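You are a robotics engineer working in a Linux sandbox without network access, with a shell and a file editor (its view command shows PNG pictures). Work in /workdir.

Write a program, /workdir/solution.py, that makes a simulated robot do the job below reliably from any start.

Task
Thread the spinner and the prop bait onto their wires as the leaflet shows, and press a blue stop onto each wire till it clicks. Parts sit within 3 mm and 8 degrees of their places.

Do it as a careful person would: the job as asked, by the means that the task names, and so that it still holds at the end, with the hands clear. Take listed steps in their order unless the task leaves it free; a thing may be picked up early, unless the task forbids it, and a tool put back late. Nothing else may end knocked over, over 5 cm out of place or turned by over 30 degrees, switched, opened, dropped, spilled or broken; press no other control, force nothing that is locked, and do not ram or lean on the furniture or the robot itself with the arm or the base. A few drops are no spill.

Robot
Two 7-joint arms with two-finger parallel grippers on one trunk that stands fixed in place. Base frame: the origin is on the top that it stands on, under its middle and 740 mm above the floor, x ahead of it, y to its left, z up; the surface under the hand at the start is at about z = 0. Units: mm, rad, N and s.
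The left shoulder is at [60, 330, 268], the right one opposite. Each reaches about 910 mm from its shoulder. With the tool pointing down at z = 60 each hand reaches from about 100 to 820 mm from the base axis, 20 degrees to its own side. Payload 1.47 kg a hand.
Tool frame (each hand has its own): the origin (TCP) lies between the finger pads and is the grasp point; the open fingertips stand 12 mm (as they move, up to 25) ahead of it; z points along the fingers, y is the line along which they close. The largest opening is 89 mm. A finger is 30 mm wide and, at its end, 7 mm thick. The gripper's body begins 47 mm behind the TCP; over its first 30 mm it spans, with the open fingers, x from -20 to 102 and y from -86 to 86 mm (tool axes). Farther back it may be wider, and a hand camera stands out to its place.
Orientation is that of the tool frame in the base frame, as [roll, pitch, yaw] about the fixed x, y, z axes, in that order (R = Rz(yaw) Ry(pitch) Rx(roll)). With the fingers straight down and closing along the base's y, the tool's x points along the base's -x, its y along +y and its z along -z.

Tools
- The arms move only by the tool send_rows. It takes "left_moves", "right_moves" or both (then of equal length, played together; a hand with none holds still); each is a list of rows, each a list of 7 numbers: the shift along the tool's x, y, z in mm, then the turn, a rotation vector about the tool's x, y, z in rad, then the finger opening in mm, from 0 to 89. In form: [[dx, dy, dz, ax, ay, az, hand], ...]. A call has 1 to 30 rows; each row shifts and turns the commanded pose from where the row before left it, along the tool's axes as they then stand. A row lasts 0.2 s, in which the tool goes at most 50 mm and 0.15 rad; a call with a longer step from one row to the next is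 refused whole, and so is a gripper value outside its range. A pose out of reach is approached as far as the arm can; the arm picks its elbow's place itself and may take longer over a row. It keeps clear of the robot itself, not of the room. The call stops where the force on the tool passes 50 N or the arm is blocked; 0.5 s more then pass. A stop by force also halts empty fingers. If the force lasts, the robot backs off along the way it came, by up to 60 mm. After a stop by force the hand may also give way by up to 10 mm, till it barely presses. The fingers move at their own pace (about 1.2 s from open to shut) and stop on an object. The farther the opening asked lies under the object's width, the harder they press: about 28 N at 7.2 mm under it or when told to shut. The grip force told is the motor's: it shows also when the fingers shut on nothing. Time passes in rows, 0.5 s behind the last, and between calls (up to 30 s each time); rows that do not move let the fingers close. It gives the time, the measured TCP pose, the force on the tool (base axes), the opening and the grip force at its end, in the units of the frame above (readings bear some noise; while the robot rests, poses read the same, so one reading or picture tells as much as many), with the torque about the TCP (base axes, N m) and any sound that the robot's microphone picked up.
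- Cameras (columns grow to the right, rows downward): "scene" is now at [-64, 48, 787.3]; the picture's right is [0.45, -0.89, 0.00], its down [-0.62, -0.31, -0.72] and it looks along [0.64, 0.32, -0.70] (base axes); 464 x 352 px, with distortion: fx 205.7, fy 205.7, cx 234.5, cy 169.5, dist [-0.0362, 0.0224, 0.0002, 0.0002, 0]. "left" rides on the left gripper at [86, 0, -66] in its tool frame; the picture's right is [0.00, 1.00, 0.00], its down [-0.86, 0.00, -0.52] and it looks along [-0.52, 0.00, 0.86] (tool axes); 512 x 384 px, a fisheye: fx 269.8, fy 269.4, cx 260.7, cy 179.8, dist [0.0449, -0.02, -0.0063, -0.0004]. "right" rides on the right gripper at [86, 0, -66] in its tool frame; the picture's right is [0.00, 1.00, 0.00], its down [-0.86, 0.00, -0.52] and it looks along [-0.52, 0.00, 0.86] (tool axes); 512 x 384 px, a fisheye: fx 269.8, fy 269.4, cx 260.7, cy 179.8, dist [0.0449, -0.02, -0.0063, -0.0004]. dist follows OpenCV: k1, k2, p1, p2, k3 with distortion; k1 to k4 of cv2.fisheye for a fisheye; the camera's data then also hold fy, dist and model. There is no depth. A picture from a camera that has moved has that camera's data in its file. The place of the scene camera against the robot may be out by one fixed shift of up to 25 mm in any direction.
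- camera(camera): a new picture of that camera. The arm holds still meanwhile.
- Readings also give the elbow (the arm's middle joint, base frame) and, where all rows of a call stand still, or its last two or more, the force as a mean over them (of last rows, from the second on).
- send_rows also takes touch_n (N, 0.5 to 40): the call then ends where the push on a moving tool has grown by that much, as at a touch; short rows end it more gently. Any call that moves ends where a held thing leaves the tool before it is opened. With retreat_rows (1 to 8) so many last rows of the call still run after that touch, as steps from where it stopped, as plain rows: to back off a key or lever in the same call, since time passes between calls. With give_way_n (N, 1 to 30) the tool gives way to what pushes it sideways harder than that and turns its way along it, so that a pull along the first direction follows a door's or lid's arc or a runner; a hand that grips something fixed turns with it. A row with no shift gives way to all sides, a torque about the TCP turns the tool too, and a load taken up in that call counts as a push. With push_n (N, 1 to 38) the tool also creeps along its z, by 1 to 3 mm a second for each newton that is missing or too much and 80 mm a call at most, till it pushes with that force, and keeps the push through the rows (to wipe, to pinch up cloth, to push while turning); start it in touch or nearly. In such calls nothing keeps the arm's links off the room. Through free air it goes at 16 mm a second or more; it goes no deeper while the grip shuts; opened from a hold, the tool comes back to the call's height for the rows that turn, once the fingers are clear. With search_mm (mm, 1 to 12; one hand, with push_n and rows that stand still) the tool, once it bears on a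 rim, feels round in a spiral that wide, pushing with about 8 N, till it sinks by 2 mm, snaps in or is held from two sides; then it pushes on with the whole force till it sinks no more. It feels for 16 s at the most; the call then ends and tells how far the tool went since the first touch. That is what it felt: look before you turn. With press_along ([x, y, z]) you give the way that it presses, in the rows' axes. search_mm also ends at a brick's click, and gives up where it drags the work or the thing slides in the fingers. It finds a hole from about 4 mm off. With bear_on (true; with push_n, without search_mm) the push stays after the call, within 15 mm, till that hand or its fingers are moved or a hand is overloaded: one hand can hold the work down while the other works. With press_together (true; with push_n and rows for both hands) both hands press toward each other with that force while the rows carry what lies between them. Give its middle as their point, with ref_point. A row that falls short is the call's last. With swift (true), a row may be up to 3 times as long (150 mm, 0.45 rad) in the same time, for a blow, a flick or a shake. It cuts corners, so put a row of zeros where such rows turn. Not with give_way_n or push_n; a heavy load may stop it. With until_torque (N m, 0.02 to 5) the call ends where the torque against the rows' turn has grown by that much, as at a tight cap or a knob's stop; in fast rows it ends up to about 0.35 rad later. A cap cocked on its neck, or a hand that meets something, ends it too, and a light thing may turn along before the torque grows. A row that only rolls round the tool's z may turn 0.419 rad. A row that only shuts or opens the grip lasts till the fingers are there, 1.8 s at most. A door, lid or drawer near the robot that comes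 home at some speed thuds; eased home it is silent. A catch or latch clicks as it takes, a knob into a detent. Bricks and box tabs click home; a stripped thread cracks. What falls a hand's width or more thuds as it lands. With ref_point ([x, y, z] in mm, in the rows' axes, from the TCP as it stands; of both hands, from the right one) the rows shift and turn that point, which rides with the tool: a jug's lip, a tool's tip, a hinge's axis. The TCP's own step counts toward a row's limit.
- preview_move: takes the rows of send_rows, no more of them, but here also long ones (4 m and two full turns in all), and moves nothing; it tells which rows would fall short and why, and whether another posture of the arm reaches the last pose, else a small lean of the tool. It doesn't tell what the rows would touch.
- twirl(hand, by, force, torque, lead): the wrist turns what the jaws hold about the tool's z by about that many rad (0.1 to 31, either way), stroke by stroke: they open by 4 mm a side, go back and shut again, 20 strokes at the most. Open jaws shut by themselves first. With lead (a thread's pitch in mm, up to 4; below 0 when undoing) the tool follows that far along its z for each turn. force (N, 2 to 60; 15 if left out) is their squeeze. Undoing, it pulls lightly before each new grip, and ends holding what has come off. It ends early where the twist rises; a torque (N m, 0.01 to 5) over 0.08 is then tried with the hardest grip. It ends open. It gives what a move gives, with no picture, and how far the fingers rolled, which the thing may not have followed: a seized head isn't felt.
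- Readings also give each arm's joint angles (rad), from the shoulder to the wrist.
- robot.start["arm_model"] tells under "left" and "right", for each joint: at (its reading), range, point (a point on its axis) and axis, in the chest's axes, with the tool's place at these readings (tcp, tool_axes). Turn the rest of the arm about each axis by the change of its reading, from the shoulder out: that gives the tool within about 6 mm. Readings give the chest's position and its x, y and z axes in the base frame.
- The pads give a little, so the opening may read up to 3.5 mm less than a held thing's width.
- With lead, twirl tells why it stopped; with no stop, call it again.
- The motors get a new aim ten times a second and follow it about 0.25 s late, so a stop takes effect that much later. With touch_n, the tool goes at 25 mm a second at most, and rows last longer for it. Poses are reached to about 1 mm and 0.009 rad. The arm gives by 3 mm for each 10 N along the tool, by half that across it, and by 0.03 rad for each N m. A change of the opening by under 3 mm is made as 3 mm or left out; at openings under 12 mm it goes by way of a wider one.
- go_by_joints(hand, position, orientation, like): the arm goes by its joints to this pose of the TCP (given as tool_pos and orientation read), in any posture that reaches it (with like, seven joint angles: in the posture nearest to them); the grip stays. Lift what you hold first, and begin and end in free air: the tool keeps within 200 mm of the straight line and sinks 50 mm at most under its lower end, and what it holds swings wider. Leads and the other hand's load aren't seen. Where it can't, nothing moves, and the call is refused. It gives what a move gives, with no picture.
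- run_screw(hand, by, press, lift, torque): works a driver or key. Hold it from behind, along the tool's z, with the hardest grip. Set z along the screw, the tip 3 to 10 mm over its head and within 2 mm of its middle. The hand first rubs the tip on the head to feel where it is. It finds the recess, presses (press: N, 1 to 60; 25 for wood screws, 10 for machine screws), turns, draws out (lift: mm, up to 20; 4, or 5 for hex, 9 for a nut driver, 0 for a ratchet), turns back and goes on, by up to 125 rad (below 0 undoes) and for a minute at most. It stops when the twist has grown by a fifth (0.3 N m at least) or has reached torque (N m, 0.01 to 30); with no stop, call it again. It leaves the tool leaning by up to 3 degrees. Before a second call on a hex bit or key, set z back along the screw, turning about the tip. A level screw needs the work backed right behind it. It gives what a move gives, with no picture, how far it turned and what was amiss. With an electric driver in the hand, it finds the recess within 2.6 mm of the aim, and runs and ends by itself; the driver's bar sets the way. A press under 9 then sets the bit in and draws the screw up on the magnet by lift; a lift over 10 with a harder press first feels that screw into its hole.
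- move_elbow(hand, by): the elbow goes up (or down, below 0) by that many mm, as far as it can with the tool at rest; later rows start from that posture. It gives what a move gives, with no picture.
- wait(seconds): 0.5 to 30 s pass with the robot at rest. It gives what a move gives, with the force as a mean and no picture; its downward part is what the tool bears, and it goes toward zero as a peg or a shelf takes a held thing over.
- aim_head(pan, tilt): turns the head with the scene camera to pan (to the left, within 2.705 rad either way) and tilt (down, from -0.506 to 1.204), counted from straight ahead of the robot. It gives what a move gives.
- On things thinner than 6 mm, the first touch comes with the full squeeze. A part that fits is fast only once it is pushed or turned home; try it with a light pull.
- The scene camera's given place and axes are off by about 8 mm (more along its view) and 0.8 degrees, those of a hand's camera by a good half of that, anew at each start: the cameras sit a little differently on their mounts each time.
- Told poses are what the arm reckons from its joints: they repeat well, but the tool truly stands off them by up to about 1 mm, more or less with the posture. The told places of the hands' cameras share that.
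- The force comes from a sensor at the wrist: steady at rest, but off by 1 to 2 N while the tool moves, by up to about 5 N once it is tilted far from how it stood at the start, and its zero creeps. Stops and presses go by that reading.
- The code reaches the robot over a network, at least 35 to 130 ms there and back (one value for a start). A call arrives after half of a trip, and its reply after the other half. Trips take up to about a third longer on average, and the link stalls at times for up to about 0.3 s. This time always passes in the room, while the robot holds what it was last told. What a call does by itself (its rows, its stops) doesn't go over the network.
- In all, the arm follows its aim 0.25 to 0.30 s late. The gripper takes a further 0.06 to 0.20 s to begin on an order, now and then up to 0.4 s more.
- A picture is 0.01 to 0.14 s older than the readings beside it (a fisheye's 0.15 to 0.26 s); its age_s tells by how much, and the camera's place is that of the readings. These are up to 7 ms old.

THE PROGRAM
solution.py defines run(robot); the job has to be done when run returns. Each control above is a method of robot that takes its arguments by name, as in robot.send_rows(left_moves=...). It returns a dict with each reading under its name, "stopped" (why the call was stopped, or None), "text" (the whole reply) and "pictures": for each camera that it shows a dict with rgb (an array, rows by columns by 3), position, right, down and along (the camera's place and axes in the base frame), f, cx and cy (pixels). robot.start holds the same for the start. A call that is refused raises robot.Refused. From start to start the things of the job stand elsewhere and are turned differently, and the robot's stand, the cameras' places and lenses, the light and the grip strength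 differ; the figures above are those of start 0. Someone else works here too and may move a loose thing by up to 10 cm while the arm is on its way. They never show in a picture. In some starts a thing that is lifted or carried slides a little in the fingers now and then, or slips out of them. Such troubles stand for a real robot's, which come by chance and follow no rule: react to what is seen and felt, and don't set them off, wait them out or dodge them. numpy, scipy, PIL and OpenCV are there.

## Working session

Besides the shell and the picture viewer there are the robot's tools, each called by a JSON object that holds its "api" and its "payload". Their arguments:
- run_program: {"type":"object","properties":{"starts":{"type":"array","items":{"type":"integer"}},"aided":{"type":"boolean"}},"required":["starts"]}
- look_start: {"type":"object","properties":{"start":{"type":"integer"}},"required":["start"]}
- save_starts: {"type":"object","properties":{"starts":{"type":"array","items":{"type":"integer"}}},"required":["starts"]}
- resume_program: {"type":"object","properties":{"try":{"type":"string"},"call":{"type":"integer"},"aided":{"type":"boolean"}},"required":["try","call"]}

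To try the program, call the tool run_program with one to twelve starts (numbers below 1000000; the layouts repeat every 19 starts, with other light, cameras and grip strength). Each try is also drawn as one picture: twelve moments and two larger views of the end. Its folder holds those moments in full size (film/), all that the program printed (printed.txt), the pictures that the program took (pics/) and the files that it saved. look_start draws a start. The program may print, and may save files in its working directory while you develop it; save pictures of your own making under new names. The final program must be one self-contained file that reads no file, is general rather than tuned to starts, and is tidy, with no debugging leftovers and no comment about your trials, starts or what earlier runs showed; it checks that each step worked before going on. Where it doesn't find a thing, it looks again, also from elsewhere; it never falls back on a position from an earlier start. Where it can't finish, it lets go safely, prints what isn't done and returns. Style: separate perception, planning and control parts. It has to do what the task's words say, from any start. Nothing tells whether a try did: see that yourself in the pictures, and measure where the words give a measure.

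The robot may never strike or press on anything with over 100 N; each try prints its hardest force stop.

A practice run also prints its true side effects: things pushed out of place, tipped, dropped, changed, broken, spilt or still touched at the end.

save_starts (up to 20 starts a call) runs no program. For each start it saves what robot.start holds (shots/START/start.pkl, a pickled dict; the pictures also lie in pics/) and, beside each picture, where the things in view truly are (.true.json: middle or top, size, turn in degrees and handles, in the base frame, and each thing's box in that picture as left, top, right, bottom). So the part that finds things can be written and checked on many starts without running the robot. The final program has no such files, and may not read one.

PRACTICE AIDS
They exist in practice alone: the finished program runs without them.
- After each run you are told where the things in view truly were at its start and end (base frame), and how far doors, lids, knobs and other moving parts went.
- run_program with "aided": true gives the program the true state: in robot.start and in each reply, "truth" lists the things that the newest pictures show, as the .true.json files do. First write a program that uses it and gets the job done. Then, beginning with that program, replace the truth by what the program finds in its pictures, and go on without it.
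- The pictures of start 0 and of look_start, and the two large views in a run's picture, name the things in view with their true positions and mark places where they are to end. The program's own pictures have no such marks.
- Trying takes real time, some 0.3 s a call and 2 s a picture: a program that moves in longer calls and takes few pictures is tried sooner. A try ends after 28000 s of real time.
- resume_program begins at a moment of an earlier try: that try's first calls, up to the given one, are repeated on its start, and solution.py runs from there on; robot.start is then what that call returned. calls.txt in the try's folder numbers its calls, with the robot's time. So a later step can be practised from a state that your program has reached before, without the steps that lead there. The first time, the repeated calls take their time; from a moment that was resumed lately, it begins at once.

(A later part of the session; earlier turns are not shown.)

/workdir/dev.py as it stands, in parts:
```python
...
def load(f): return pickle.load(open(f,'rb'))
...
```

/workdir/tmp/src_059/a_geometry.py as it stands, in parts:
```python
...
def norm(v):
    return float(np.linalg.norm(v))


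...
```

View /workdir/runs/059_start302/film.png

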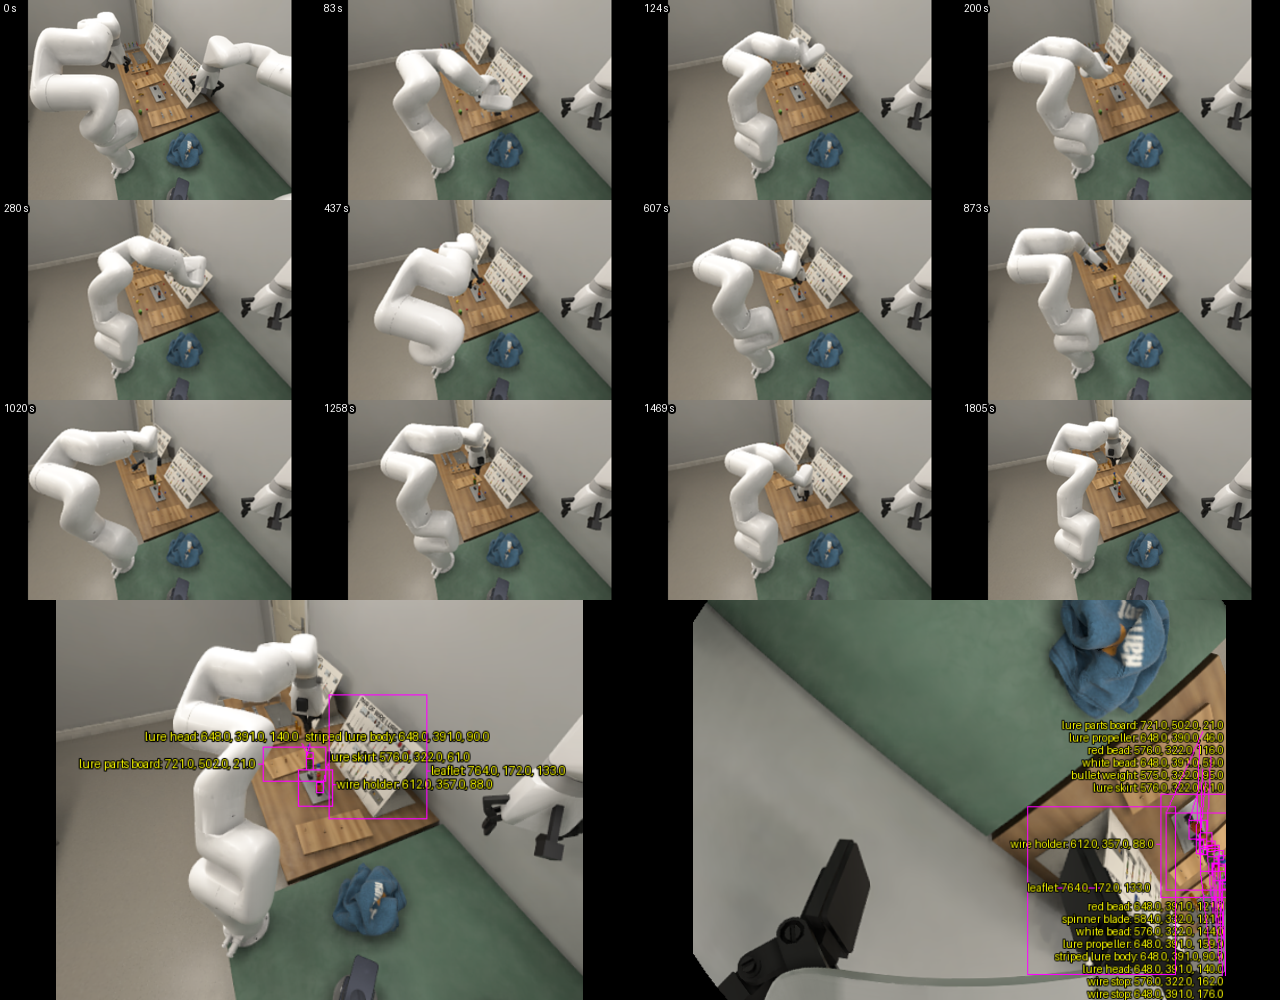

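View /workdir/runs/059_start310/film.png

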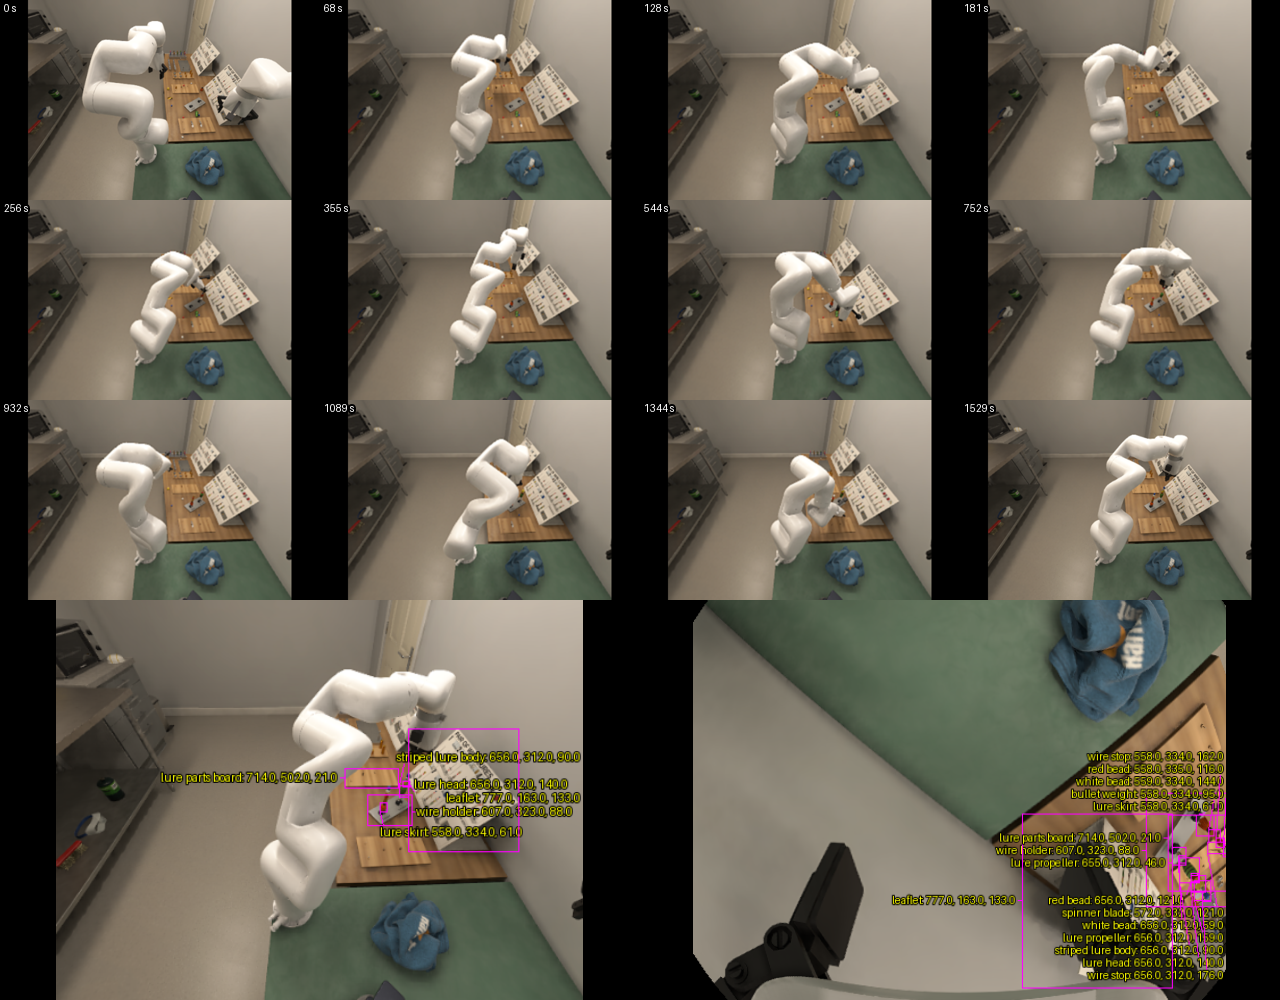

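```bash
cd /workdir; cmp solution.py final.py && echo same; grep -n "#" solution.py | grep -v "# ====\|# ----" | cut -c1-170; echo; grep -n -i "trial\|earlier run\|debug\|truth\|pickle\|start [0-9]\|TODO" solution.py; head -30 solution.py
```

```text
same
20:# Geometry
153:# Models of the hand and of the things
232:    pieces: tuple               # convex pieces in the part's colour
234:    grip_heights: tuple         # where the pads may take it, the best place first
236:    marks: tuple = ()           # convex pieces that are white, grey or black
237:    mouths: tuple = (1, -1)     # the ends at which the bore can be seen: top, foot
239:    yaw_period: float = 0.0     # 0 where the turn about the bore cannot be seen
240:    winged: bool = False        # the jaws must close across the part's x
241:    swivels: bool = False       # between the pads; cocked like that, it may jam on the wire
242:    soft: bool = False          # taken from the side it squashes, so it is stood up before it is threaded
243:    usual_match: float = 0.86   # how well its outline can be expected to fit
244:    rest_tilts: tuple = (0, 0)  # about the part's y, when it rests on a flat top foot down, and foot up
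245:    droop: float = 0.0          # about the part's y, when it sits on its wire
373:    offset: float       # along the holder
381:STOP_DEPTH = 7.0        # how far a stop reaches down over its wire's tip
496:    clutter: np.ndarray                             # points on things that have no part in the job
498:    loose: list = field(default_factory=list)       # parts that wait to be threaded
499:    decoys: list = field(default_factory=list)      # what passed for parts from afar, but not from close by
500:    stacks: dict = field(default_factory=lambda: {wire: [] for wire in WIRES})      # parts in the holder's frame
566:# Perception
571:# For each colour: its hue about the wood's chroma, the hue's tolerance, and how far from the wood it lies.
751:SWELL_DOUBT = 0.8      # pixels by which blur and light may swell or shrink an outline
1066:RESTING_HEIGHT = 48.0       # the middle of a loose part lies lower, unless the part hangs on a wire
1561:# Planning
1722:BORE_LEAN = math.radians(46)        # at this lean the camera looks straight down the bore of a held part
1723:FLOOR_GAP = 1.7                     # between the fingers and what the part rests on
1724:PAD_POINT = np.array([-10.0, 0.0, 20.0])        # about where a held part is, in the tool frame
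1725:TURNING_SLACK = 16.0                # by which the jaws open wider than a threaded part that is to be turned
1726:# Beyond these angles the joints near their ends or wind the arm up; leaning back further, the elbow meets the trunk.
1729:FOLDED_ELBOW = 2.85                 # from here on the wrist comes near the robot's body
1730:EASY_STRETCH = (320.0, 620.0)       # of the arm, from shoulder to wrist
1731:GREATEST_PACE = 4.5                 # where a joint has to go faster, the arm leaves the foreseen way
1732:LEAST_DEXTERITY = 0.08              # below this lie the arm's dead spots, which a move by the joints cannot cross
1733:CARRYING_LEVELS = (36, 52, 75, 105, 140)        # for the lowest point of a hand and what it carries
1734:# The azimuths, leans and rolls of the hand, in degrees, that are tried on a stray part: at first, and in a tight spot.
1787:    held: Pose              # the part in the tool frame
1788:    pad: np.ndarray         # where the pads touch it, in the tool frame
1791:    threads: bool = True    # else it only serves to set the part down somewhere better
1793:    aside: Pose = None      # a second place to look from
1837:    yaw: float              # of the part
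1838:    lowest: float           # how far down the hand can carry the part's foot
1847:    dead_ends: int = 0      # how often the hand found no way to a part
2319:# Control
2435:# Camera places for the survey, as distance and bearing from the left shoulder, with the hand's azimuth and lean.
2440:# Where to feel for the wire, ahead and to the left of where it is seen; the camera looks again before each group.
2445:HEAVIEST_PART = 2.5         # in N, with the force reading's error
2446:HARDEST_PRESS = 33.0        # in N
2447:SIDE_GIVE = 0.3             # in mm for each N
2448:CARRYING_STRIDE = 70.0      # short hops keep the hand slow, so that a part that slips is not flung
2738:                arm.grip(arm.opening + 4)       # a part that springs free is still caged by the fingers
2860:            self.part_fell = True       # let go here, it rights itself and runs down the wire
3015:            # The wire was felt in its bore, and it lies nowhere else.

843:            trial = residuals(x + share * step)
844:            if trial @ trial < r @ r:
848:        x, r = x + share * step, trial
"""Threads a spinner and a prop bait onto the two wires of their holder and caps both wires.

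The file has five parts: geometry, the models of the parts, perception, planning and control.
Lengths are in mm, angles in rad, forces in N; places are in the robot's base frame.
"""
import copy
import itertools
import math
from dataclasses import dataclass, field, replace
from functools import cached_property

import cv2
import numpy as np
from scipy import ndimage
from scipy.optimize import least_squares
from scipy.spatial import ConvexHull, Delaunay, cKDTree
from scipy.spatial.transform import Rotation

# ======================================================================================
# Geometry
# ======================================================================================

UP = np.array([0.0, 0.0, 1.0])


def unit(v):
    v = np.asarray(v, float)
    return v / np.maximum(np.linalg.norm(v, axis=-1, keepdims=True), 1e-12)
```

{"api": "run_program", "payload": {"starts": [312,313,314,315,316,317,318,4101,52007,73512,250003,918273]}}

```text
start 312: the program ran to its end; ended at 986 s after 627 calls; force stops 0; side effects: none; picture: runs/060_start312/film.png
truly, at the start (base frame, mm): wire holder middle [580.0, 369.0, 88.0], turned -135.0 degrees; lure skirt middle [551.0, 541.0, 21.0], turned -172.0 degrees; bullet weight middle [544.0, 448.0, 14.0], turned -77.0 degrees; red bead middle [477.0, 404.0, 7.0], turned -156.0 degrees; spinner blade middle [504.0, 453.0, 6.0], turned -39.0 degrees; white bead middle [587.0, 192.0, 7.0], turned -1.0 degrees; lure propeller middle [421.0, 222.0, 26.0], turned -133.0 degrees; white bead middle [687.0, 443.0, 19.0], turned -21.0 degrees; striped lure body middle [620.0, 275.0, 24.0], turned 164.0 degrees; lure head middle [693.0, 662.0, 13.0], turned 163.0 degrees; lure propeller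 middle [467.0, 179.0, 26.0], turned -133.0 degrees; wire stop middle [680.0, 314.0, 7.0], turned 43.0 degrees; wire stop middle [367.0, 151.0, 7.0], turned -122.0 degrees; blue t-shirt middle [241.0, 24.0, 30.0], its own corners (two of the hem, then the upper outer ends) [[345.0, 79.0, 3.0], [204.0, 67.0, 2.0], [205.0, 47.0, 14.0], [321.0, -2.0, 1.0]], the middle of its top edge [176.0, -1.0, 5.0], 19% lying open; lure parts board middle [445.0, 199.0, 14.0], turned -133.0 degrees; leaflet middle [752.0, 158.0, 133.0], turned -135.0 degrees
truly, at the end (base frame, mm): wire holder middle [580.0, 369.0, 88.0], turned -135.0 degrees; lure skirt middle [615.0, 404.0, 61.0], turned -132.0 degrees; bullet weight middle [616.0, 405.0, 95.0], turned -81.0 degrees; red bead middle [545.0, 334.0, 121.0], turned -168.0 degrees; spinner blade middle [606.0, 395.0, 121.0], turned -136.0 degrees; white bead middle [545.0, 334.0, 59.0], turned 31.0 degrees; lure propeller middle [545.0, 334.0, 159.0], turned -135.0 degrees; white bead middle [616.0, 405.0, 144.0], turned 26.0 degrees; striped lure body middle [545.0, 334.0, 90.0], turned 164.0 degrees; red bead middle [616.0, 404.0, 116.0], turned 47.0 degrees; lure head middle [545.0, 334.0, 140.0], turned -137.0 degrees; lure propeller middle [545.0, 334.0, 46.0], turned -137.0 degrees; wire stop middle [616.0, 405.0, 162.0], turned 42.0 degrees; wire stop middle [545.0, 334.0, 176.0], turned -107.0 degrees; lure parts board middle [445.0, 199.0, 14.0], turned -133.0 degrees; leaflet middle [752.0, 158.0, 133.0], turned -135.0 degrees
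Both lures are threaded, and both stops clicked.

start 313: the program ran to its end; ended at 1102 s after 709 calls; force stops 0; side effects: none; picture: runs/060_start313/film.png
truly, at the start (base frame, mm): wire holder middle [586.0, 325.0, 88.0], turned -13.0 degrees; lure skirt middle [770.0, 371.0, 21.0], turned 152.0 degrees; bullet weight middle [739.0, 461.0, 26.0], turned 86.0 degrees; red bead middle [351.0, 197.0, 7.0], turned -152.0 degrees; spinner blade middle [411.0, 379.0, 6.0], turned -168.0 degrees; white bead middle [503.0, 245.0, 19.0], turned -152.0 degrees; lure propeller middle [415.0, 250.0, 26.0], turned -135.0 degrees; white bead middle [809.0, 474.0, 19.0], turned 78.0 degrees; striped lure body middle [409.0, 143.0, 24.0], turned -167.0 degrees; red bead middle [769.0, 576.0, 7.0], turned 123.0 degrees; lure head middle [690.0, 682.0, 13.0], turned -109.0 degrees; lure propeller middle [460.0, 205.0, 26.0], turned -135.0 degrees; wire stop middle [618.0, 660.0, 7.0], turned -24.0 degrees; wire stop middle [284.0, 312.0, 7.0], turned 113.0 degrees; lure parts board middle [438.0, 226.0, 14.0], turned -135.0 degrees; blue t-shirt middle [241.0, 24.0, 30.0], its own corners (two of the hem, then the upper outer ends) [[345.0, 79.0, 3.0], [204.0, 67.0, 2.0], [205.0, 47.0, 14.0], [321.0, -2.0, 1.0]], the middle of its top edge [176.0, -1.0, 5.0], 19% lying open
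truly, at the end (base frame, mm): wire holder middle [586.0, 325.0, 88.0], turned -13.0 degrees; lure skirt middle [537.0, 336.0, 61.0], turned 155.0 degrees; bullet weight middle [537.0, 337.0, 95.0], turned 88.0 degrees; red bead middle [634.0, 314.0, 121.0], turned -59.0 degrees; spinner blade middle [550.0, 333.0, 121.0], turned -12.0 degrees; white bead middle [635.0, 315.0, 59.0], turned -167.0 degrees; lure propeller middle [635.0, 314.0, 159.0], turned 167.0 degrees; white bead middle [537.0, 337.0, 144.0], turned 87.0 degrees; striped lure body middle [634.0, 314.0, 90.0], turned -142.0 degrees; red bead middle [537.0, 337.0, 116.0], turned 127.0 degrees; lure head middle [635.0, 314.0, 140.0], turned 166.0 degrees; lure propeller middle [634.0, 315.0, 46.0], turned 167.0 degrees; wire stop middle [537.0, 336.0, 162.0], turned -36.0 degrees; wire stop middle [634.0, 314.0, 176.0], turned 100.0 degrees; leaflet middle [785.0, 187.0, 133.0], turned -136.0 degrees; lure parts board middle [698.0, 504.0, 21.0], turned -128.0 degrees
Both lures are threaded, and both stops clicked.

start 314: the program ran to its end; ended at 1313 s after 825 calls; force stops 0; side effects: none; picture: runs/060_start314/film.png
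truly, at the start (base frame, mm): wire holder middle [632.0, 328.0, 88.0], turned -133.0 degrees; lure skirt middle [805.0, 376.0, 21.0], turned -56.0 degrees; bullet weight middle [521.0, 414.0, 14.0], turned -116.0 degrees; red bead middle [426.0, 437.0, 7.0], turned 173.0 degrees; spinner blade middle [672.0, 555.0, 18.0], turned -45.0 degrees; white bead middle [538.0, 358.0, 7.0], turned -121.0 degrees; lure propeller middle [419.0, 219.0, 26.0], turned -133.0 degrees; white bead middle [492.0, 487.0, 7.0], turned -152.0 degrees; striped lure body middle [600.0, 187.0, 24.0], turned 26.0 degrees; red bead middle [465.0, 388.0, 7.0], turned 157.0 degrees; lure head middle [564.0, 452.0, 13.0], turned -131.0 degrees; lure propeller middle [465.0, 175.0, 26.0], turned -133.0 degrees; wire stop middle [610.0, 493.0, 7.0], turned 11.0 degrees; wire stop middle [447.0, 328.0, 7.0], turned 166.0 degrees; blue t-shirt middle [241.0, 24.0, 30.0], its own corners (two of the hem, then the upper outer ends) [[345.0, 79.0, 3.0], [204.0, 67.0, 2.0], [205.0, 47.0, 14.0], [321.0, -2.0, 1.0]], the middle of its top edge [176.0, -1.0, 5.0], 19% lying open; lure parts board middle [443.0, 196.0, 14.0], turned -133.0 degrees
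truly, at the end (base frame, mm): wire holder middle [632.0, 328.0, 88.0], turned -133.0 degrees; lure skirt middle [666.0, 365.0, 61.0], turned -54.0 degrees; bullet weight middle [666.0, 364.0, 95.0], turned -138.0 degrees; red bead middle [598.0, 291.0, 121.0], turned 174.0 degrees; spinner blade middle [657.0, 355.0, 121.0], turned -132.0 degrees; white bead middle [598.0, 291.0, 59.0], turned -143.0 degrees; lure propeller middle [598.0, 292.0, 46.0], turned -133.0 degrees; white bead middle [666.0, 365.0, 144.0], turned -147.0 degrees; striped lure body middle [598.0, 291.0, 90.0], turned 14.0 degrees; red bead middle [666.0, 365.0, 116.0], turned 153.0 degrees; lure head middle [598.0, 291.0, 140.0], turned -132.0 degrees; lure propeller middle [597.0, 291.0, 159.0], turned -133.0 degrees; wire stop middle [666.0, 365.0, 162.0], turned 14.0 degrees; wire stop middle [598.0, 291.0, 176.0], turned -175.0 degrees; leaflet middle [777.0, 163.0, 133.0], turned -135.0 degrees; lure parts board middle [443.0, 196.0, 14.0], turned -133.0 degrees
The propeller slipped out of the fingers as it was carried.
Both lures are threaded, and both stops clicked.

start 315: the program ran to its end; ended at 1153 s after 717 calls; force stops 0; side effects: none; picture: runs/060_start315/film.png
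truly, at the start (base frame, mm): wire holder middle [569.0, 331.0, 88.0], turned 122.0 degrees; lure skirt middle [547.0, 525.0, 21.0], turned 112.0 degrees; bullet weight middle [695.0, 437.0, 26.0], turned -31.0 degrees; red bead middle [589.0, 443.0, 7.0], turned -161.0 degrees; spinner blade middle [670.0, 517.0, 18.0], turned -14.0 degrees; white bead middle [568.0, 150.0, 7.0], turned -31.0 degrees; lure propeller middle [399.0, 287.0, 26.0], turned -131.0 degrees; white bead middle [408.0, 453.0, 7.0], turned -89.0 degrees; striped lure body middle [622.0, 195.0, 24.0], turned 98.0 degrees; red bead middle [845.0, 405.0, 7.0], turned 84.0 degrees; lure head middle [480.0, 445.0, 13.0], turned -64.0 degrees; lure propeller middle [447.0, 246.0, 26.0], turned -131.0 degrees; wire stop middle [582.0, 614.0, 7.0], turned -117.0 degrees; wire stop middle [432.0, 125.0, 7.0], turned 62.0 degrees; blue t-shirt middle [241.0, 24.0, 30.0], its own corners (two of the hem, then the upper outer ends) [[345.0, 79.0, 3.0], [204.0, 67.0, 2.0], [205.0, 47.0, 14.0], [321.0, -2.0, 1.0]], the middle of its top edge [176.0, -1.0, 5.0], 19% lying open; lure parts board middle [424.0, 265.0, 14.0], turned -131.0 degrees
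truly, at the end (base frame, mm): wire holder middle [569.0, 331.0, 88.0], turned 122.0 degrees; lure skirt middle [595.0, 289.0, 61.0], turned 104.0 degrees; bullet weight middle [595.0, 288.0, 95.0], turned -27.0 degrees; red bead middle [596.0, 288.0, 116.0], turned -147.0 degrees; spinner blade middle [588.0, 300.0, 120.0], turned 122.0 degrees; white bead middle [595.0, 288.0, 144.0], turned 152.0 degrees; lure propeller middle [544.0, 374.0, 159.0], turned 122.0 degrees; white bead middle [543.0, 373.0, 59.0], turned -82.0 degrees; striped lure body middle [543.0, 373.0, 90.0], turned 114.0 degrees; red bead middle [543.0, 374.0, 121.0], turned 95.0 degrees; lure head middle [543.0, 373.0, 140.0], turned -61.0 degrees; lure propeller middle [543.0, 374.0, 46.0], turned 122.0 degrees; wire stop middle [595.0, 288.0, 162.0], turned -146.0 degrees; wire stop middle [543.0, 373.0, 176.0], turned 95.0 degrees; lure parts board middle [424.0, 265.0, 14.0], turned -131.0 degrees; lure parts board middle [707.0, 507.0, 21.0], turned -132.0 degrees
The white bead slipped out of the fingers as it was carried.
Both lures are threaded, and both stops clicked.

start 316: the program ran to its end; ended at 1541 s after 993 calls; force stops 0; side effects: none; picture: runs/060_start316/film.png
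truly, at the start (base frame, mm): wire holder middle [619.0, 322.0, 88.0], turned -135.0 degrees; lure skirt middle [559.0, 503.0, 21.0], turned 50.0 degrees; bullet weight middle [759.0, 583.0, 14.0], turned -58.0 degrees; red bead middle [528.0, 428.0, 7.0], turned 173.0 degrees; spinner blade middle [547.0, 354.0, 6.0], turned 54.0 degrees; white bead middle [395.0, 169.0, 19.0], turned -61.0 degrees; lure propeller middle [395.0, 272.0, 26.0], turned -146.0 degrees; white bead middle [867.0, 425.0, 7.0], turned 25.0 degrees; striped lure body middle [340.0, 319.0, 36.0], turned 59.0 degrees; red bead middle [494.0, 543.0, 7.0], turned -154.0 degrees; lure head middle [640.0, 217.0, 13.0], turned 175.0 degrees; lure propeller middle [429.0, 220.0, 26.0], turned -146.0 degrees; wire stop middle [751.0, 383.0, 19.0], turned -174.0 degrees; wire stop middle [327.0, 220.0, 6.0], turned -178.0 degrees; lure parts board middle [413.0, 245.0, 14.0], turned -146.0 degrees; blue t-shirt middle [241.0, 24.0, 30.0], its own corners (two of the hem, then the upper outer ends) [[345.0, 79.0, 3.0], [204.0, 67.0, 2.0], [205.0, 47.0, 14.0], [321.0, -2.0, 1.0]], the middle of its top edge [176.0, -1.0, 5.0], 19% lying open
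truly, at the end (base frame, mm): wire holder middle [619.0, 322.0, 88.0], turned -135.0 degrees; lure skirt middle [654.0, 357.0, 61.0], turned 15.0 degrees; bullet weight middle [654.0, 357.0, 95.0], turned -86.0 degrees; red bead middle [584.0, 287.0, 121.0], turned 159.0 degrees; spinner blade middle [645.0, 347.0, 121.0], turned -134.0 degrees; white bead middle [584.0, 286.0, 59.0], turned -49.0 degrees; lure propeller middle [583.0, 287.0, 159.0], turned -136.0 degrees; white bead middle [654.0, 357.0, 144.0], turned 130.0 degrees; striped lure body middle [583.0, 287.0, 90.0], turned 75.0 degrees; red bead middle [654.0, 356.0, 116.0], turned -154.0 degrees; lure head middle [583.0, 286.0, 140.0], turned -135.0 degrees; lure propeller middle [583.0, 286.0, 46.0], turned -138.0 degrees; wire stop middle [654.0, 357.0, 162.0], turned -174.0 degrees; wire stop middle [583.0, 286.0, 176.0], turned -91.0 degrees; leaflet middle [777.0, 163.0, 133.0], turned -135.0 degrees; lure parts board middle [413.0, 245.0, 14.0], turned -146.0 degrees
The white bead slipped out of the fingers as it was carried.
Both lures are threaded, and both stops clicked.

start 317: the program ran to its end; ended at 992 s after 654 calls; force stops 0; side effects: none; picture: runs/060_start317/film.png
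truly, at the start (base frame, mm): wire holder middle [618.0, 332.0, 88.0], turned -146.0 degrees; lure skirt middle [585.0, 483.0, 21.0], turned -93.0 degrees; bullet weight middle [629.0, 614.0, 14.0], turned 135.0 degrees; red bead middle [515.0, 72.0, 7.0], turned 33.0 degrees; spinner blade middle [530.0, 529.0, 6.0], turned 85.0 degrees; white bead middle [501.0, 361.0, 7.0], turned 47.0 degrees; lure propeller middle [390.0, 254.0, 26.0], turned -125.0 degrees; white bead middle [671.0, 232.0, 7.0], turned 66.0 degrees; striped lure body middle [369.0, 337.0, 36.0], turned 54.0 degrees; red bead middle [438.0, 408.0, 7.0], turned 64.0 degrees; lure head middle [837.0, 415.0, 13.0], turned 47.0 degrees; lure propeller middle [441.0, 219.0, 26.0], turned -125.0 degrees; wire stop middle [537.0, 373.0, 7.0], turned 155.0 degrees; wire stop middle [413.0, 308.0, 19.0], turned 169.0 degrees; blue t-shirt middle [241.0, 24.0, 30.0], its own corners (two of the hem, then the upper outer ends) [[345.0, 79.0, 3.0], [204.0, 67.0, 2.0], [205.0, 47.0, 14.0], [321.0, -2.0, 1.0]], the middle of its top edge [176.0, -1.0, 5.0], 19% lying open; lure parts board middle [417.0, 236.0, 14.0], turned -125.0 degrees
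truly, at the end (base frame, mm): wire holder middle [618.0, 332.0, 88.0], turned -146.0 degrees; lure skirt middle [660.0, 360.0, 61.0], turned -91.0 degrees; bullet weight middle [660.0, 360.0, 95.0], turned 152.0 degrees; red bead middle [660.0, 360.0, 116.0], turned 35.0 degrees; spinner blade middle [648.0, 352.0, 121.0], turned -146.0 degrees; white bead middle [660.0, 360.0, 144.0], turned 21.0 degrees; lure propeller middle [577.0, 304.0, 159.0], turned -145.0 degrees; white bead middle [577.0, 304.0, 59.0], turned 85.0 degrees; striped lure body middle [577.0, 303.0, 90.0], turned 59.0 degrees; red bead middle [577.0, 304.0, 121.0], turned 69.0 degrees; lure head middle [577.0, 304.0, 140.0], turned 34.0 degrees; lure propeller middle [577.0, 303.0, 46.0], turned -144.0 degrees; wire stop middle [660.0, 360.0, 162.0], turned 159.0 degrees; wire stop middle [577.0, 303.0, 176.0], turned 175.0 degrees; leaflet middle [777.0, 163.0, 133.0], turned -135.0 degrees; lure parts board middle [417.0, 236.0, 14.0], turned -125.0 degrees
Both lures are threaded, and both stops clicked.

start 318: the program ran to its end; ended at 1197 s after 758 calls; force stops 0; side effects: none; picture: runs/060_start318/film.png
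truly, at the start (base frame, mm): wire holder middle [627.0, 329.0, 88.0], turned -126.0 degrees; lure skirt middle [553.0, 493.0, 21.0], turned -139.0 degrees; bullet weight middle [659.0, 544.0, 26.0], turned -75.0 degrees; red bead middle [598.0, 482.0, 7.0], turned -124.0 degrees; spinner blade middle [558.0, 402.0, 6.0], turned -72.0 degrees; white bead middle [450.0, 48.0, 7.0], turned 30.0 degrees; lure propeller middle [415.0, 234.0, 26.0], turned -141.0 degrees; white bead middle [631.0, 208.0, 7.0], turned -38.0 degrees; striped lure body middle [308.0, 303.0, 24.0], turned 141.0 degrees; red bead middle [492.0, 297.0, 7.0], turned 129.0 degrees; lure head middle [798.0, 370.0, 13.0], turned 33.0 degrees; lure propeller middle [455.0, 185.0, 26.0], turned -141.0 degrees; wire stop middle [767.0, 501.0, 19.0], turned -114.0 degrees; wire stop middle [498.0, 370.0, 7.0], turned 53.0 degrees; lure parts board middle [436.0, 208.0, 14.0], turned -141.0 degrees; blue t-shirt middle [241.0, 24.0, 30.0], its own corners (two of the hem, then the upper outer ends) [[345.0, 79.0, 3.0], [204.0, 67.0, 2.0], [205.0, 47.0, 14.0], [321.0, -2.0, 1.0]], the middle of its top edge [176.0, -1.0, 5.0], 19% lying open
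truly, at the end (base frame, mm): wire holder middle [627.0, 329.0, 88.0], turned -126.0 degrees; lure skirt middle [657.0, 370.0, 61.0], turned -176.0 degrees; bullet weight middle [657.0, 369.0, 95.0], turned -66.0 degrees; red bead middle [658.0, 370.0, 116.0], turned -139.0 degrees; spinner blade middle [649.0, 359.0, 121.0], turned -128.0 degrees; white bead middle [657.0, 370.0, 144.0], turned 95.0 degrees; lure propeller middle [597.0, 289.0, 159.0], turned -126.0 degrees; white bead middle [598.0, 289.0, 59.0], turned -36.0 degrees; striped lure body middle [598.0, 289.0, 90.0], turned 150.0 degrees; red bead middle [598.0, 289.0, 121.0], turned 167.0 degrees; lure head middle [598.0, 290.0, 140.0], turned 53.0 degrees; lure propeller middle [598.0, 289.0, 46.0], turned -127.0 degrees; wire stop middle [598.0, 289.0, 176.0], turned -115.0 degrees; wire stop middle [657.0, 370.0, 162.0], turned 59.0 degrees; leaflet middle [777.0, 163.0, 133.0], turned -135.0 degrees; lure parts board middle [436.0, 208.0, 14.0], turned -141.0 degrees
The bullet weight slipped out of the fingers as it was carried.
The bullet weight slipped out of the fingers as it was lifted.
Both lures are threaded, and both stops clicked.

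start 4101: the program ran to its end; ended at 1109 s after 699 calls; force stops 0; side effects: none; picture: runs/060_start4101/film.png
truly, at the start (base frame, mm): wire holder middle [602.0, 399.0, 88.0], turned 125.0 degrees; lure skirt middle [750.0, 648.0, 21.0], turned 109.0 degrees; bullet weight middle [707.0, 619.0, 14.0], turned 135.0 degrees; red bead middle [469.0, 486.0, 7.0], turned -36.0 degrees; spinner blade middle [588.0, 615.0, 6.0], turned 33.0 degrees; white bead middle [313.0, 201.0, 7.0], turned -125.0 degrees; lure propeller middle [406.0, 270.0, 26.0], turned -144.0 degrees; striped lure body middle [618.0, 192.0, 24.0], turned -158.0 degrees; red bead middle [496.0, 469.0, 7.0], turned 110.0 degrees; lure head middle [760.0, 582.0, 13.0], turned -62.0 degrees; lure propeller middle [443.0, 219.0, 26.0], turned -144.0 degrees; wire stop middle [346.0, 392.0, 7.0], turned -45.0 degrees; blue t-shirt middle [241.0, 24.0, 30.0], its own corners (two of the hem, then the upper outer ends) [[345.0, 79.0, 3.0], [204.0, 67.0, 2.0], [205.0, 47.0, 14.0], [321.0, -2.0, 1.0]], the middle of its top edge [176.0, -1.0, 5.0], 19% lying open; lure parts board middle [426.0, 243.0, 14.0], turned -144.0 degrees
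truly, at the end (base frame, mm): wire holder middle [602.0, 399.0, 88.0], turned 125.0 degrees; lure skirt middle [630.0, 358.0, 61.0], turned 115.0 degrees; bullet weight middle [631.0, 357.0, 95.0], turned 145.0 degrees; red bead middle [573.0, 440.0, 121.0], turned -80.0 degrees; spinner blade middle [623.0, 369.0, 120.0], turned 124.0 degrees; white bead middle [630.0, 358.0, 144.0], turned -96.0 degrees; lure propeller middle [573.0, 439.0, 159.0], turned 125.0 degrees; white bead middle [574.0, 439.0, 59.0], turned 41.0 degrees; striped lure body middle [573.0, 440.0, 90.0], turned -64.0 degrees; red bead middle [630.0, 358.0, 116.0], turned 85.0 degrees; lure head middle [573.0, 440.0, 140.0], turned -56.0 degrees; lure propeller middle [574.0, 440.0, 46.0], turned 127.0 degrees; wire stop middle [630.0, 358.0, 162.0], turned -158.0 degrees; wire stop middle [573.0, 440.0, 176.0], turned -40.0 degrees; lure parts board middle [714.0, 502.0, 21.0], turned -135.0 degrees; lure parts board middle [426.0, 243.0, 14.0], turned -144.0 degrees
Both lures are threaded, and both stops clicked.

start 52007: the program ran to its end; ended at 910 s after 608 calls; force stops 0; side effects: none; picture: runs/060_start52007/film.png
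truly, at the start (base frame, mm): wire holder middle [646.0, 370.0, 88.0], turned -123.0 degrees; lure skirt middle [772.0, 363.0, 21.0], turned 39.0 degrees; bullet weight middle [525.0, 466.0, 14.0], turned -40.0 degrees; red bead middle [333.0, 296.0, 7.0], turned -92.0 degrees; spinner blade middle [578.0, 519.0, 6.0], turned -62.0 degrees; white bead middle [297.0, 277.0, 7.0], turned -158.0 degrees; lure propeller middle [441.0, 256.0, 26.0], turned -136.0 degrees; white bead middle [733.0, 325.0, 7.0], turned 62.0 degrees; striped lure body middle [638.0, 219.0, 24.0], turned 52.0 degrees; red bead middle [495.0, 375.0, 7.0], turned 8.0 degrees; lure head middle [902.0, 505.0, 13.0], turned 86.0 degrees; lure propeller middle [485.0, 211.0, 26.0], turned -136.0 degrees; wire stop middle [569.0, 619.0, 7.0], turned -91.0 degrees; wire stop middle [436.0, 180.0, 19.0], turned 131.0 degrees; blue t-shirt middle [276.0, 59.0, 30.0], its own corners (two of the hem, then the upper outer ends) [[381.0, 114.0, 3.0], [239.0, 103.0, 2.0], [240.0, 83.0, 14.0], [357.0, 34.0, 1.0]], the middle of its top edge [212.0, 35.0, 5.0], 19% lying open; lure parts board middle [464.0, 232.0, 14.0], turned -136.0 degrees
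truly, at the end (base frame, mm): wire holder middle [646.0, 369.0, 88.0], turned -123.0 degrees; lure skirt middle [674.0, 412.0, 61.0], turned 68.0 degrees; bullet weight middle [674.0, 411.0, 95.0], turned -33.0 degrees; red bead middle [619.0, 328.0, 121.0], turned -117.0 degrees; spinner blade middle [667.0, 400.0, 120.0], turned -123.0 degrees; white bead middle [674.0, 411.0, 144.0], turned -118.0 degrees; lure propeller middle [619.0, 327.0, 159.0], turned -123.0 degrees; white bead middle [619.0, 327.0, 59.0], turned 55.0 degrees; striped lure body middle [619.0, 327.0, 90.0], turned 88.0 degrees; red bead middle [674.0, 412.0, 116.0], turned 30.0 degrees; lure head middle [619.0, 328.0, 140.0], turned 57.0 degrees; lure propeller middle [619.0, 327.0, 46.0], turned -125.0 degrees; wire stop middle [674.0, 411.0, 162.0], turned -80.0 degrees; wire stop middle [619.0, 328.0, 176.0], turned 144.0 degrees; leaflet middle [812.0, 199.0, 133.0], turned -135.0 degrees; lure parts board middle [464.0, 232.0, 14.0], turned -136.0 degrees
Both lures are threaded, and both stops clicked.

start 73512: the program ran to its end; ended at 962 s after 613 calls; force stops 0; side effects: none; picture: runs/060_start73512/film.png
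truly, at the start (base frame, mm): wire holder middle [610.0, 348.0, 88.0], turned 36.0 degrees; lure skirt middle [557.0, 478.0, 21.0], turned 67.0 degrees; bullet weight middle [750.0, 330.0, 14.0], turned 76.0 degrees; red bead middle [510.0, 450.0, 7.0], turned 108.0 degrees; spinner blade middle [710.0, 681.0, 6.0], turned 43.0 degrees; white bead middle [598.0, 183.0, 7.0], turned 42.0 degrees; lure propeller middle [409.0, 206.0, 26.0], turned -139.0 degrees; white bead middle [712.0, 516.0, 19.0], turned 35.0 degrees; striped lure body middle [562.0, 421.0, 24.0], turned -44.0 degrees; red bead middle [540.0, 394.0, 7.0], turned 168.0 degrees; lure head middle [572.0, 621.0, 13.0], turned -140.0 degrees; lure propeller middle [450.0, 159.0, 26.0], turned -139.0 degrees; wire stop middle [510.0, 275.0, 7.0], turned 36.0 degrees; wire stop middle [629.0, 229.0, 7.0], turned 74.0 degrees; blue t-shirt middle [241.0, 24.0, 30.0], its own corners (two of the hem, then the upper outer ends) [[345.0, 79.0, 3.0], [204.0, 67.0, 2.0], [205.0, 47.0, 14.0], [321.0, -2.0, 1.0]], the middle of its top edge [176.0, -1.0, 5.0], 19% lying open; lure parts board middle [431.0, 181.0, 14.0], turned -139.0 degrees
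truly, at the end (base frame, mm): wire holder middle [610.0, 348.0, 88.0], turned 36.0 degrees; lure skirt middle [569.0, 319.0, 61.0], turned 82.0 degrees; bullet weight middle [570.0, 319.0, 95.0], turned 96.0 degrees; red bead middle [650.0, 378.0, 121.0], turned 99.0 degrees; spinner blade middle [580.0, 327.0, 121.0], turned 37.0 degrees; white bead middle [650.0, 378.0, 59.0], turned 30.0 degrees; lure propeller middle [650.0, 378.0, 159.0], turned 38.0 degrees; white bead middle [570.0, 319.0, 144.0], turned 36.0 degrees; striped lure body middle [651.0, 378.0, 90.0], turned -44.0 degrees; red bead middle [570.0, 319.0, 116.0], turned 175.0 degrees; lure head middle [650.0, 378.0, 140.0], turned -143.0 degrees; lure propeller middle [650.0, 378.0, 46.0], turned -141.0 degrees; wire stop middle [650.0, 378.0, 176.0], turned 27.0 degrees; wire stop middle [570.0, 319.0, 162.0], turned 79.0 degrees; lure parts board middle [706.0, 517.0, 21.0], turned -132.0 degrees; leaflet middle [777.0, 163.0, 133.0], turned -135.0 degrees
Both lures are threaded, and both stops clicked.

start 250003: the program ran to its end; ended at 1054 s after 664 calls; force stops 0; side effects: none; picture: runs/060_start250003/film.png
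truly, at the start (base frame, mm): wire holder middle [610.0, 348.0, 88.0], turned 36.0 degrees; lure skirt middle [557.0, 478.0, 21.0], turned 67.0 degrees; bullet weight middle [750.0, 330.0, 14.0], turned 76.0 degrees; red bead middle [510.0, 450.0, 7.0], turned 108.0 degrees; spinner blade middle [710.0, 681.0, 6.0], turned 43.0 degrees; white bead middle [598.0, 183.0, 7.0], turned 42.0 degrees; lure propeller middle [409.0, 206.0, 26.0], turned -139.0 degrees; white bead middle [712.0, 516.0, 19.0], turned 35.0 degrees; striped lure body middle [562.0, 421.0, 24.0], turned -44.0 degrees; red bead middle [540.0, 394.0, 7.0], turned 168.0 degrees; lure head middle [572.0, 621.0, 13.0], turned -140.0 degrees; lure propeller middle [450.0, 159.0, 26.0], turned -139.0 degrees; wire stop middle [510.0, 275.0, 7.0], turned 36.0 degrees; wire stop middle [629.0, 229.0, 7.0], turned 74.0 degrees; lure parts board middle [431.0, 181.0, 14.0], turned -139.0 degrees; blue t-shirt middle [241.0, 24.0, 30.0], its own corners (two of the hem, then the upper outer ends) [[345.0, 79.0, 3.0], [204.0, 67.0, 2.0], [205.0, 47.0, 14.0], [321.0, -2.0, 1.0]], the middle of its top edge [176.0, -1.0, 5.0], 19% lying open
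truly, at the end (base frame, mm): wire holder middle [610.0, 348.0, 88.0], turned 36.0 degrees; lure skirt middle [569.0, 319.0, 61.0], turned 59.0 degrees; bullet weight middle [570.0, 319.0, 95.0], turned 97.0 degrees; red bead middle [650.0, 378.0, 121.0], turned 98.0 degrees; spinner blade middle [580.0, 327.0, 120.0], turned 37.0 degrees; white bead middle [650.0, 378.0, 59.0], turned 40.0 degrees; lure propeller middle [650.0, 378.0, 159.0], turned -144.0 degrees; white bead middle [570.0, 319.0, 144.0], turned 37.0 degrees; striped lure body middle [650.0, 378.0, 90.0], turned -2.0 degrees; red bead middle [570.0, 318.0, 116.0], turned 148.0 degrees; lure head middle [650.0, 378.0, 140.0], turned -145.0 degrees; lure propeller middle [650.0, 378.0, 46.0], turned 37.0 degrees; wire stop middle [650.0, 378.0, 176.0], turned 29.0 degrees; wire stop middle [570.0, 319.0, 162.0], turned 79.0 degrees; lure parts board middle [706.0, 517.0, 21.0], turned -132.0 degrees; leaflet middle [777.0, 163.0, 133.0], turned -135.0 degrees
Both lures are threaded, and both stops clicked.

start 918273: the program ran to its end; ended at 1054 s after 695 calls; force stops 0; side effects: none; picture: runs/060_start918273/film.png
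truly, at the start (base frame, mm): wire holder middle [568.0, 380.0, 88.0], turned 171.0 degrees; lure skirt middle [694.0, 271.0, 21.0], turned -8.0 degrees; bullet weight middle [892.0, 426.0, 14.0], turned 169.0 degrees; red bead middle [689.0, 325.0, 7.0], turned 15.0 degrees; spinner blade middle [807.0, 401.0, 16.0], turned -27.0 degrees; white bead middle [648.0, 215.0, 7.0], turned 39.0 degrees; lure propeller middle [371.0, 269.0, 26.0], turned -122.0 degrees; white bead middle [716.0, 354.0, 7.0], turned 9.0 degrees; striped lure body middle [338.0, 286.0, 36.0], turned 142.0 degrees; red bead middle [610.0, 580.0, 7.0], turned 158.0 degrees; lure head middle [838.0, 521.0, 13.0], turned 152.0 degrees; lure propeller middle [425.0, 236.0, 26.0], turned -122.0 degrees; wire stop middle [620.0, 661.0, 7.0], turned -17.0 degrees; wire stop middle [612.0, 227.0, 7.0], turned 93.0 degrees; lure parts board middle [399.0, 252.0, 14.0], turned -122.0 degrees; blue t-shirt middle [241.0, 24.0, 30.0], its own corners (two of the hem, then the upper outer ends) [[345.0, 79.0, 3.0], [204.0, 67.0, 2.0], [205.0, 47.0, 14.0], [321.0, -2.0, 1.0]], the middle of its top edge [176.0, -1.0, 5.0], 19% lying open
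truly, at the end (base frame, mm): wire holder middle [568.0, 380.0, 88.0], turned 171.0 degrees; lure skirt middle [618.0, 373.0, 61.0], turned -49.0 degrees; bullet weight middle [618.0, 372.0, 95.0], turned 156.0 degrees; red bead middle [519.0, 388.0, 121.0], turned -10.0 degrees; spinner blade middle [605.0, 374.0, 121.0], turned 172.0 degrees; white bead middle [519.0, 387.0, 59.0], turned 41.0 degrees; lure propeller middle [519.0, 387.0, 159.0], turned 172.0 degrees; white bead middle [618.0, 372.0, 144.0], turned -24.0 degrees; striped lure body middle [518.0, 388.0, 90.0], turned 148.0 degrees; red bead middle [618.0, 372.0, 116.0], turned -179.0 degrees; lure head middle [519.0, 387.0, 140.0], turned 171.0 degrees; lure propeller middle [519.0, 387.0, 46.0], turned 172.0 degrees; wire stop middle [519.0, 388.0, 176.0], turned -27.0 degrees; wire stop middle [618.0, 373.0, 162.0], turned 85.0 degrees; lure parts board middle [399.0, 252.0, 14.0], turned -122.0 degrees; lure parts board middle [723.0, 479.0, 21.0], turned -135.0 degrees
Both lures are threaded, and both stops clicked.
```

```bash
cd /workdir; ls runs/060_start318 runs/060_start318/film; ls runs/060_start318/pics | tail -8; ls runs/060_start318/pics | wc -l; cat tmp/ev.sh; ls runs/060_start318/pics | grep -c true; sed -n 1,200p src/d_things.py | grep -n "Kind(\|yaw_period" 
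```

```text
runs/060_start318:
calls.txt
film
film.png
pics
printed.txt
solution.py

runs/060_start318/film:
00_0s.png
01_69s.png
02_103s.png
03_157s.png
04_226s.png
05_315s.png
06_390s.png
07_538s.png
08_739s.png
09_911s.png
10_1065s.png
11_1197s.png
788_left.json
788_left.png
790_left.json
790_left.png
797_left.json
797_left.png
799_left.json
799_left.png
282
#!/bin/bash
# notable events of runs
for r in "$@"; do echo "### $r"; grep -E "=====|SLIP|MISSED|touched|no route|no grasp|refused|REFUSED|swing off|STOPPED|short|wriggled|look for|set down|SHIFT|enter False|real time|turning|turned" runs/$r/dbg.txt | awk '{ if ($2=="=====") {h=$0; next} if (h!="") {print h; h=""} print }' | cut -c1-170; done
0
31:    yaw_period: float = 0.0     # 0 where the turn about the bore cannot be seen
88:    return Kind(name, colour, (shape,), 14, (7,), 14.2, either_way_up=True, swivels=True)
96:STOP = Kind("stop", "blue", (lathe((0, 5.9), (11.5, 5.9), (13.2, 5.3), (14, 4.2)),), 14, (7, 9.5), 12.1, mouths=(-1,))
97:BULLET = Kind("bullet weight", "brass", (lathe((0, 6.8), (2, 7.2), (14, 7.2), (21, 6.4), (27, 4.9)),),
99:HEAD = Kind("head", "yellow", (lathe((0, 11.2), (2, 12.4), (12, 12.5), (17, 11.2), (21.5, 8.8), (25, 5.5)),),
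100:            25, (10, 13), 25.2, yaw_period=math.pi,
102:BODY = Kind("striped body", "green",
105:SKIRT = Kind("skirt", "orange", (lathe((0, 4), (3, 12.8), (13, 12.0), (23, 10.0), (31, 7.4)),), 42, (41, 36), 13.8,
107:BLADE = Kind("spinner blade", "brass", (HUB, leaf((5.5, 0, 10), (34, 0, -17.5), 24, taper=0.18, bulge=1.5)),
108:             12, (6,), 10.5, yaw_period=2 * math.pi, winged=True, rest_tilts=(-0.40, -0.77), droop=0.1)
109:PROPELLER = Kind("propeller", "plain", (HUB,) + tuple(leaf((5 * s, 0, 6), (27.3 * s, 0, 6), 13.5, 0.55 * s * s, 0.1)
111:                 12, (7,), 10.5, either_way_up=True, yaw_period=math.pi, winged=True)
```

```bash
cd /workdir; cat > tmp/endviews.py <<'EOF'
import json,glob,re,sys,numpy as np,cv2,os
H={'059_start302':(612,357),'059_start308':(646,370),'059_start310':(607,323),'060_start314':(632,328),'060_start315':(569,331),'060_start316':(619,322),'060_start318':(627,329),'060_start312':(580,369)}
tiles=[]
for r,(x,y) in H.items():
    fs=sorted(glob.glob(f'runs/{r}/pics/*_left.json'),key=lambda f:int(os.path.basename(f).split('_')[0]))[-9:]
    best=[]
    for f in fs:
        c=json.load(open(f)); p=np.array(c['position']); Rm=np.array([c['right'],c['down'],c['along']])
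        d=np.array([x,y,110.])-p; v=Rm@d
        th=np.arctan2(np.hypot(v[0],v[1]),v[2]); side=np.hypot(d[0],d[1])/np.linalg.norm(d)
        best.append((side-0.5*max(0,th-0.35),f,c,v,th))
    best.sort(key=lambda b:-b[0])
    _,f,c,v,th=best[0]
    u=c['f']*th*v[:2]/np.hypot(v[0],v[1])+[c['cx'],c['cy']]
    im=cv2.imread(f[:-5]+'.png'); s=c['f']*115/np.linalg.norm(v)
    M=np.array([[200/s,0,200-200/s*u[0]],[0,200/s,200-200/s*u[1]]])
    t=cv2.warpAffine(im,M,(400,400),flags=cv2.INTER_CUBIC); cv2.putText(t,r[4:]+' '+os.path.basename(f)[:4],(4,16),0,0.55,(0,255,255),2); tiles.append(t)
cv2.imwrite('tmp/endviews.png',np.vstack([np.hstack(tiles[:4]),np.hstack(tiles[4:])]))
EOF
python tmp/endviews.py
```

```text
(no output)
```

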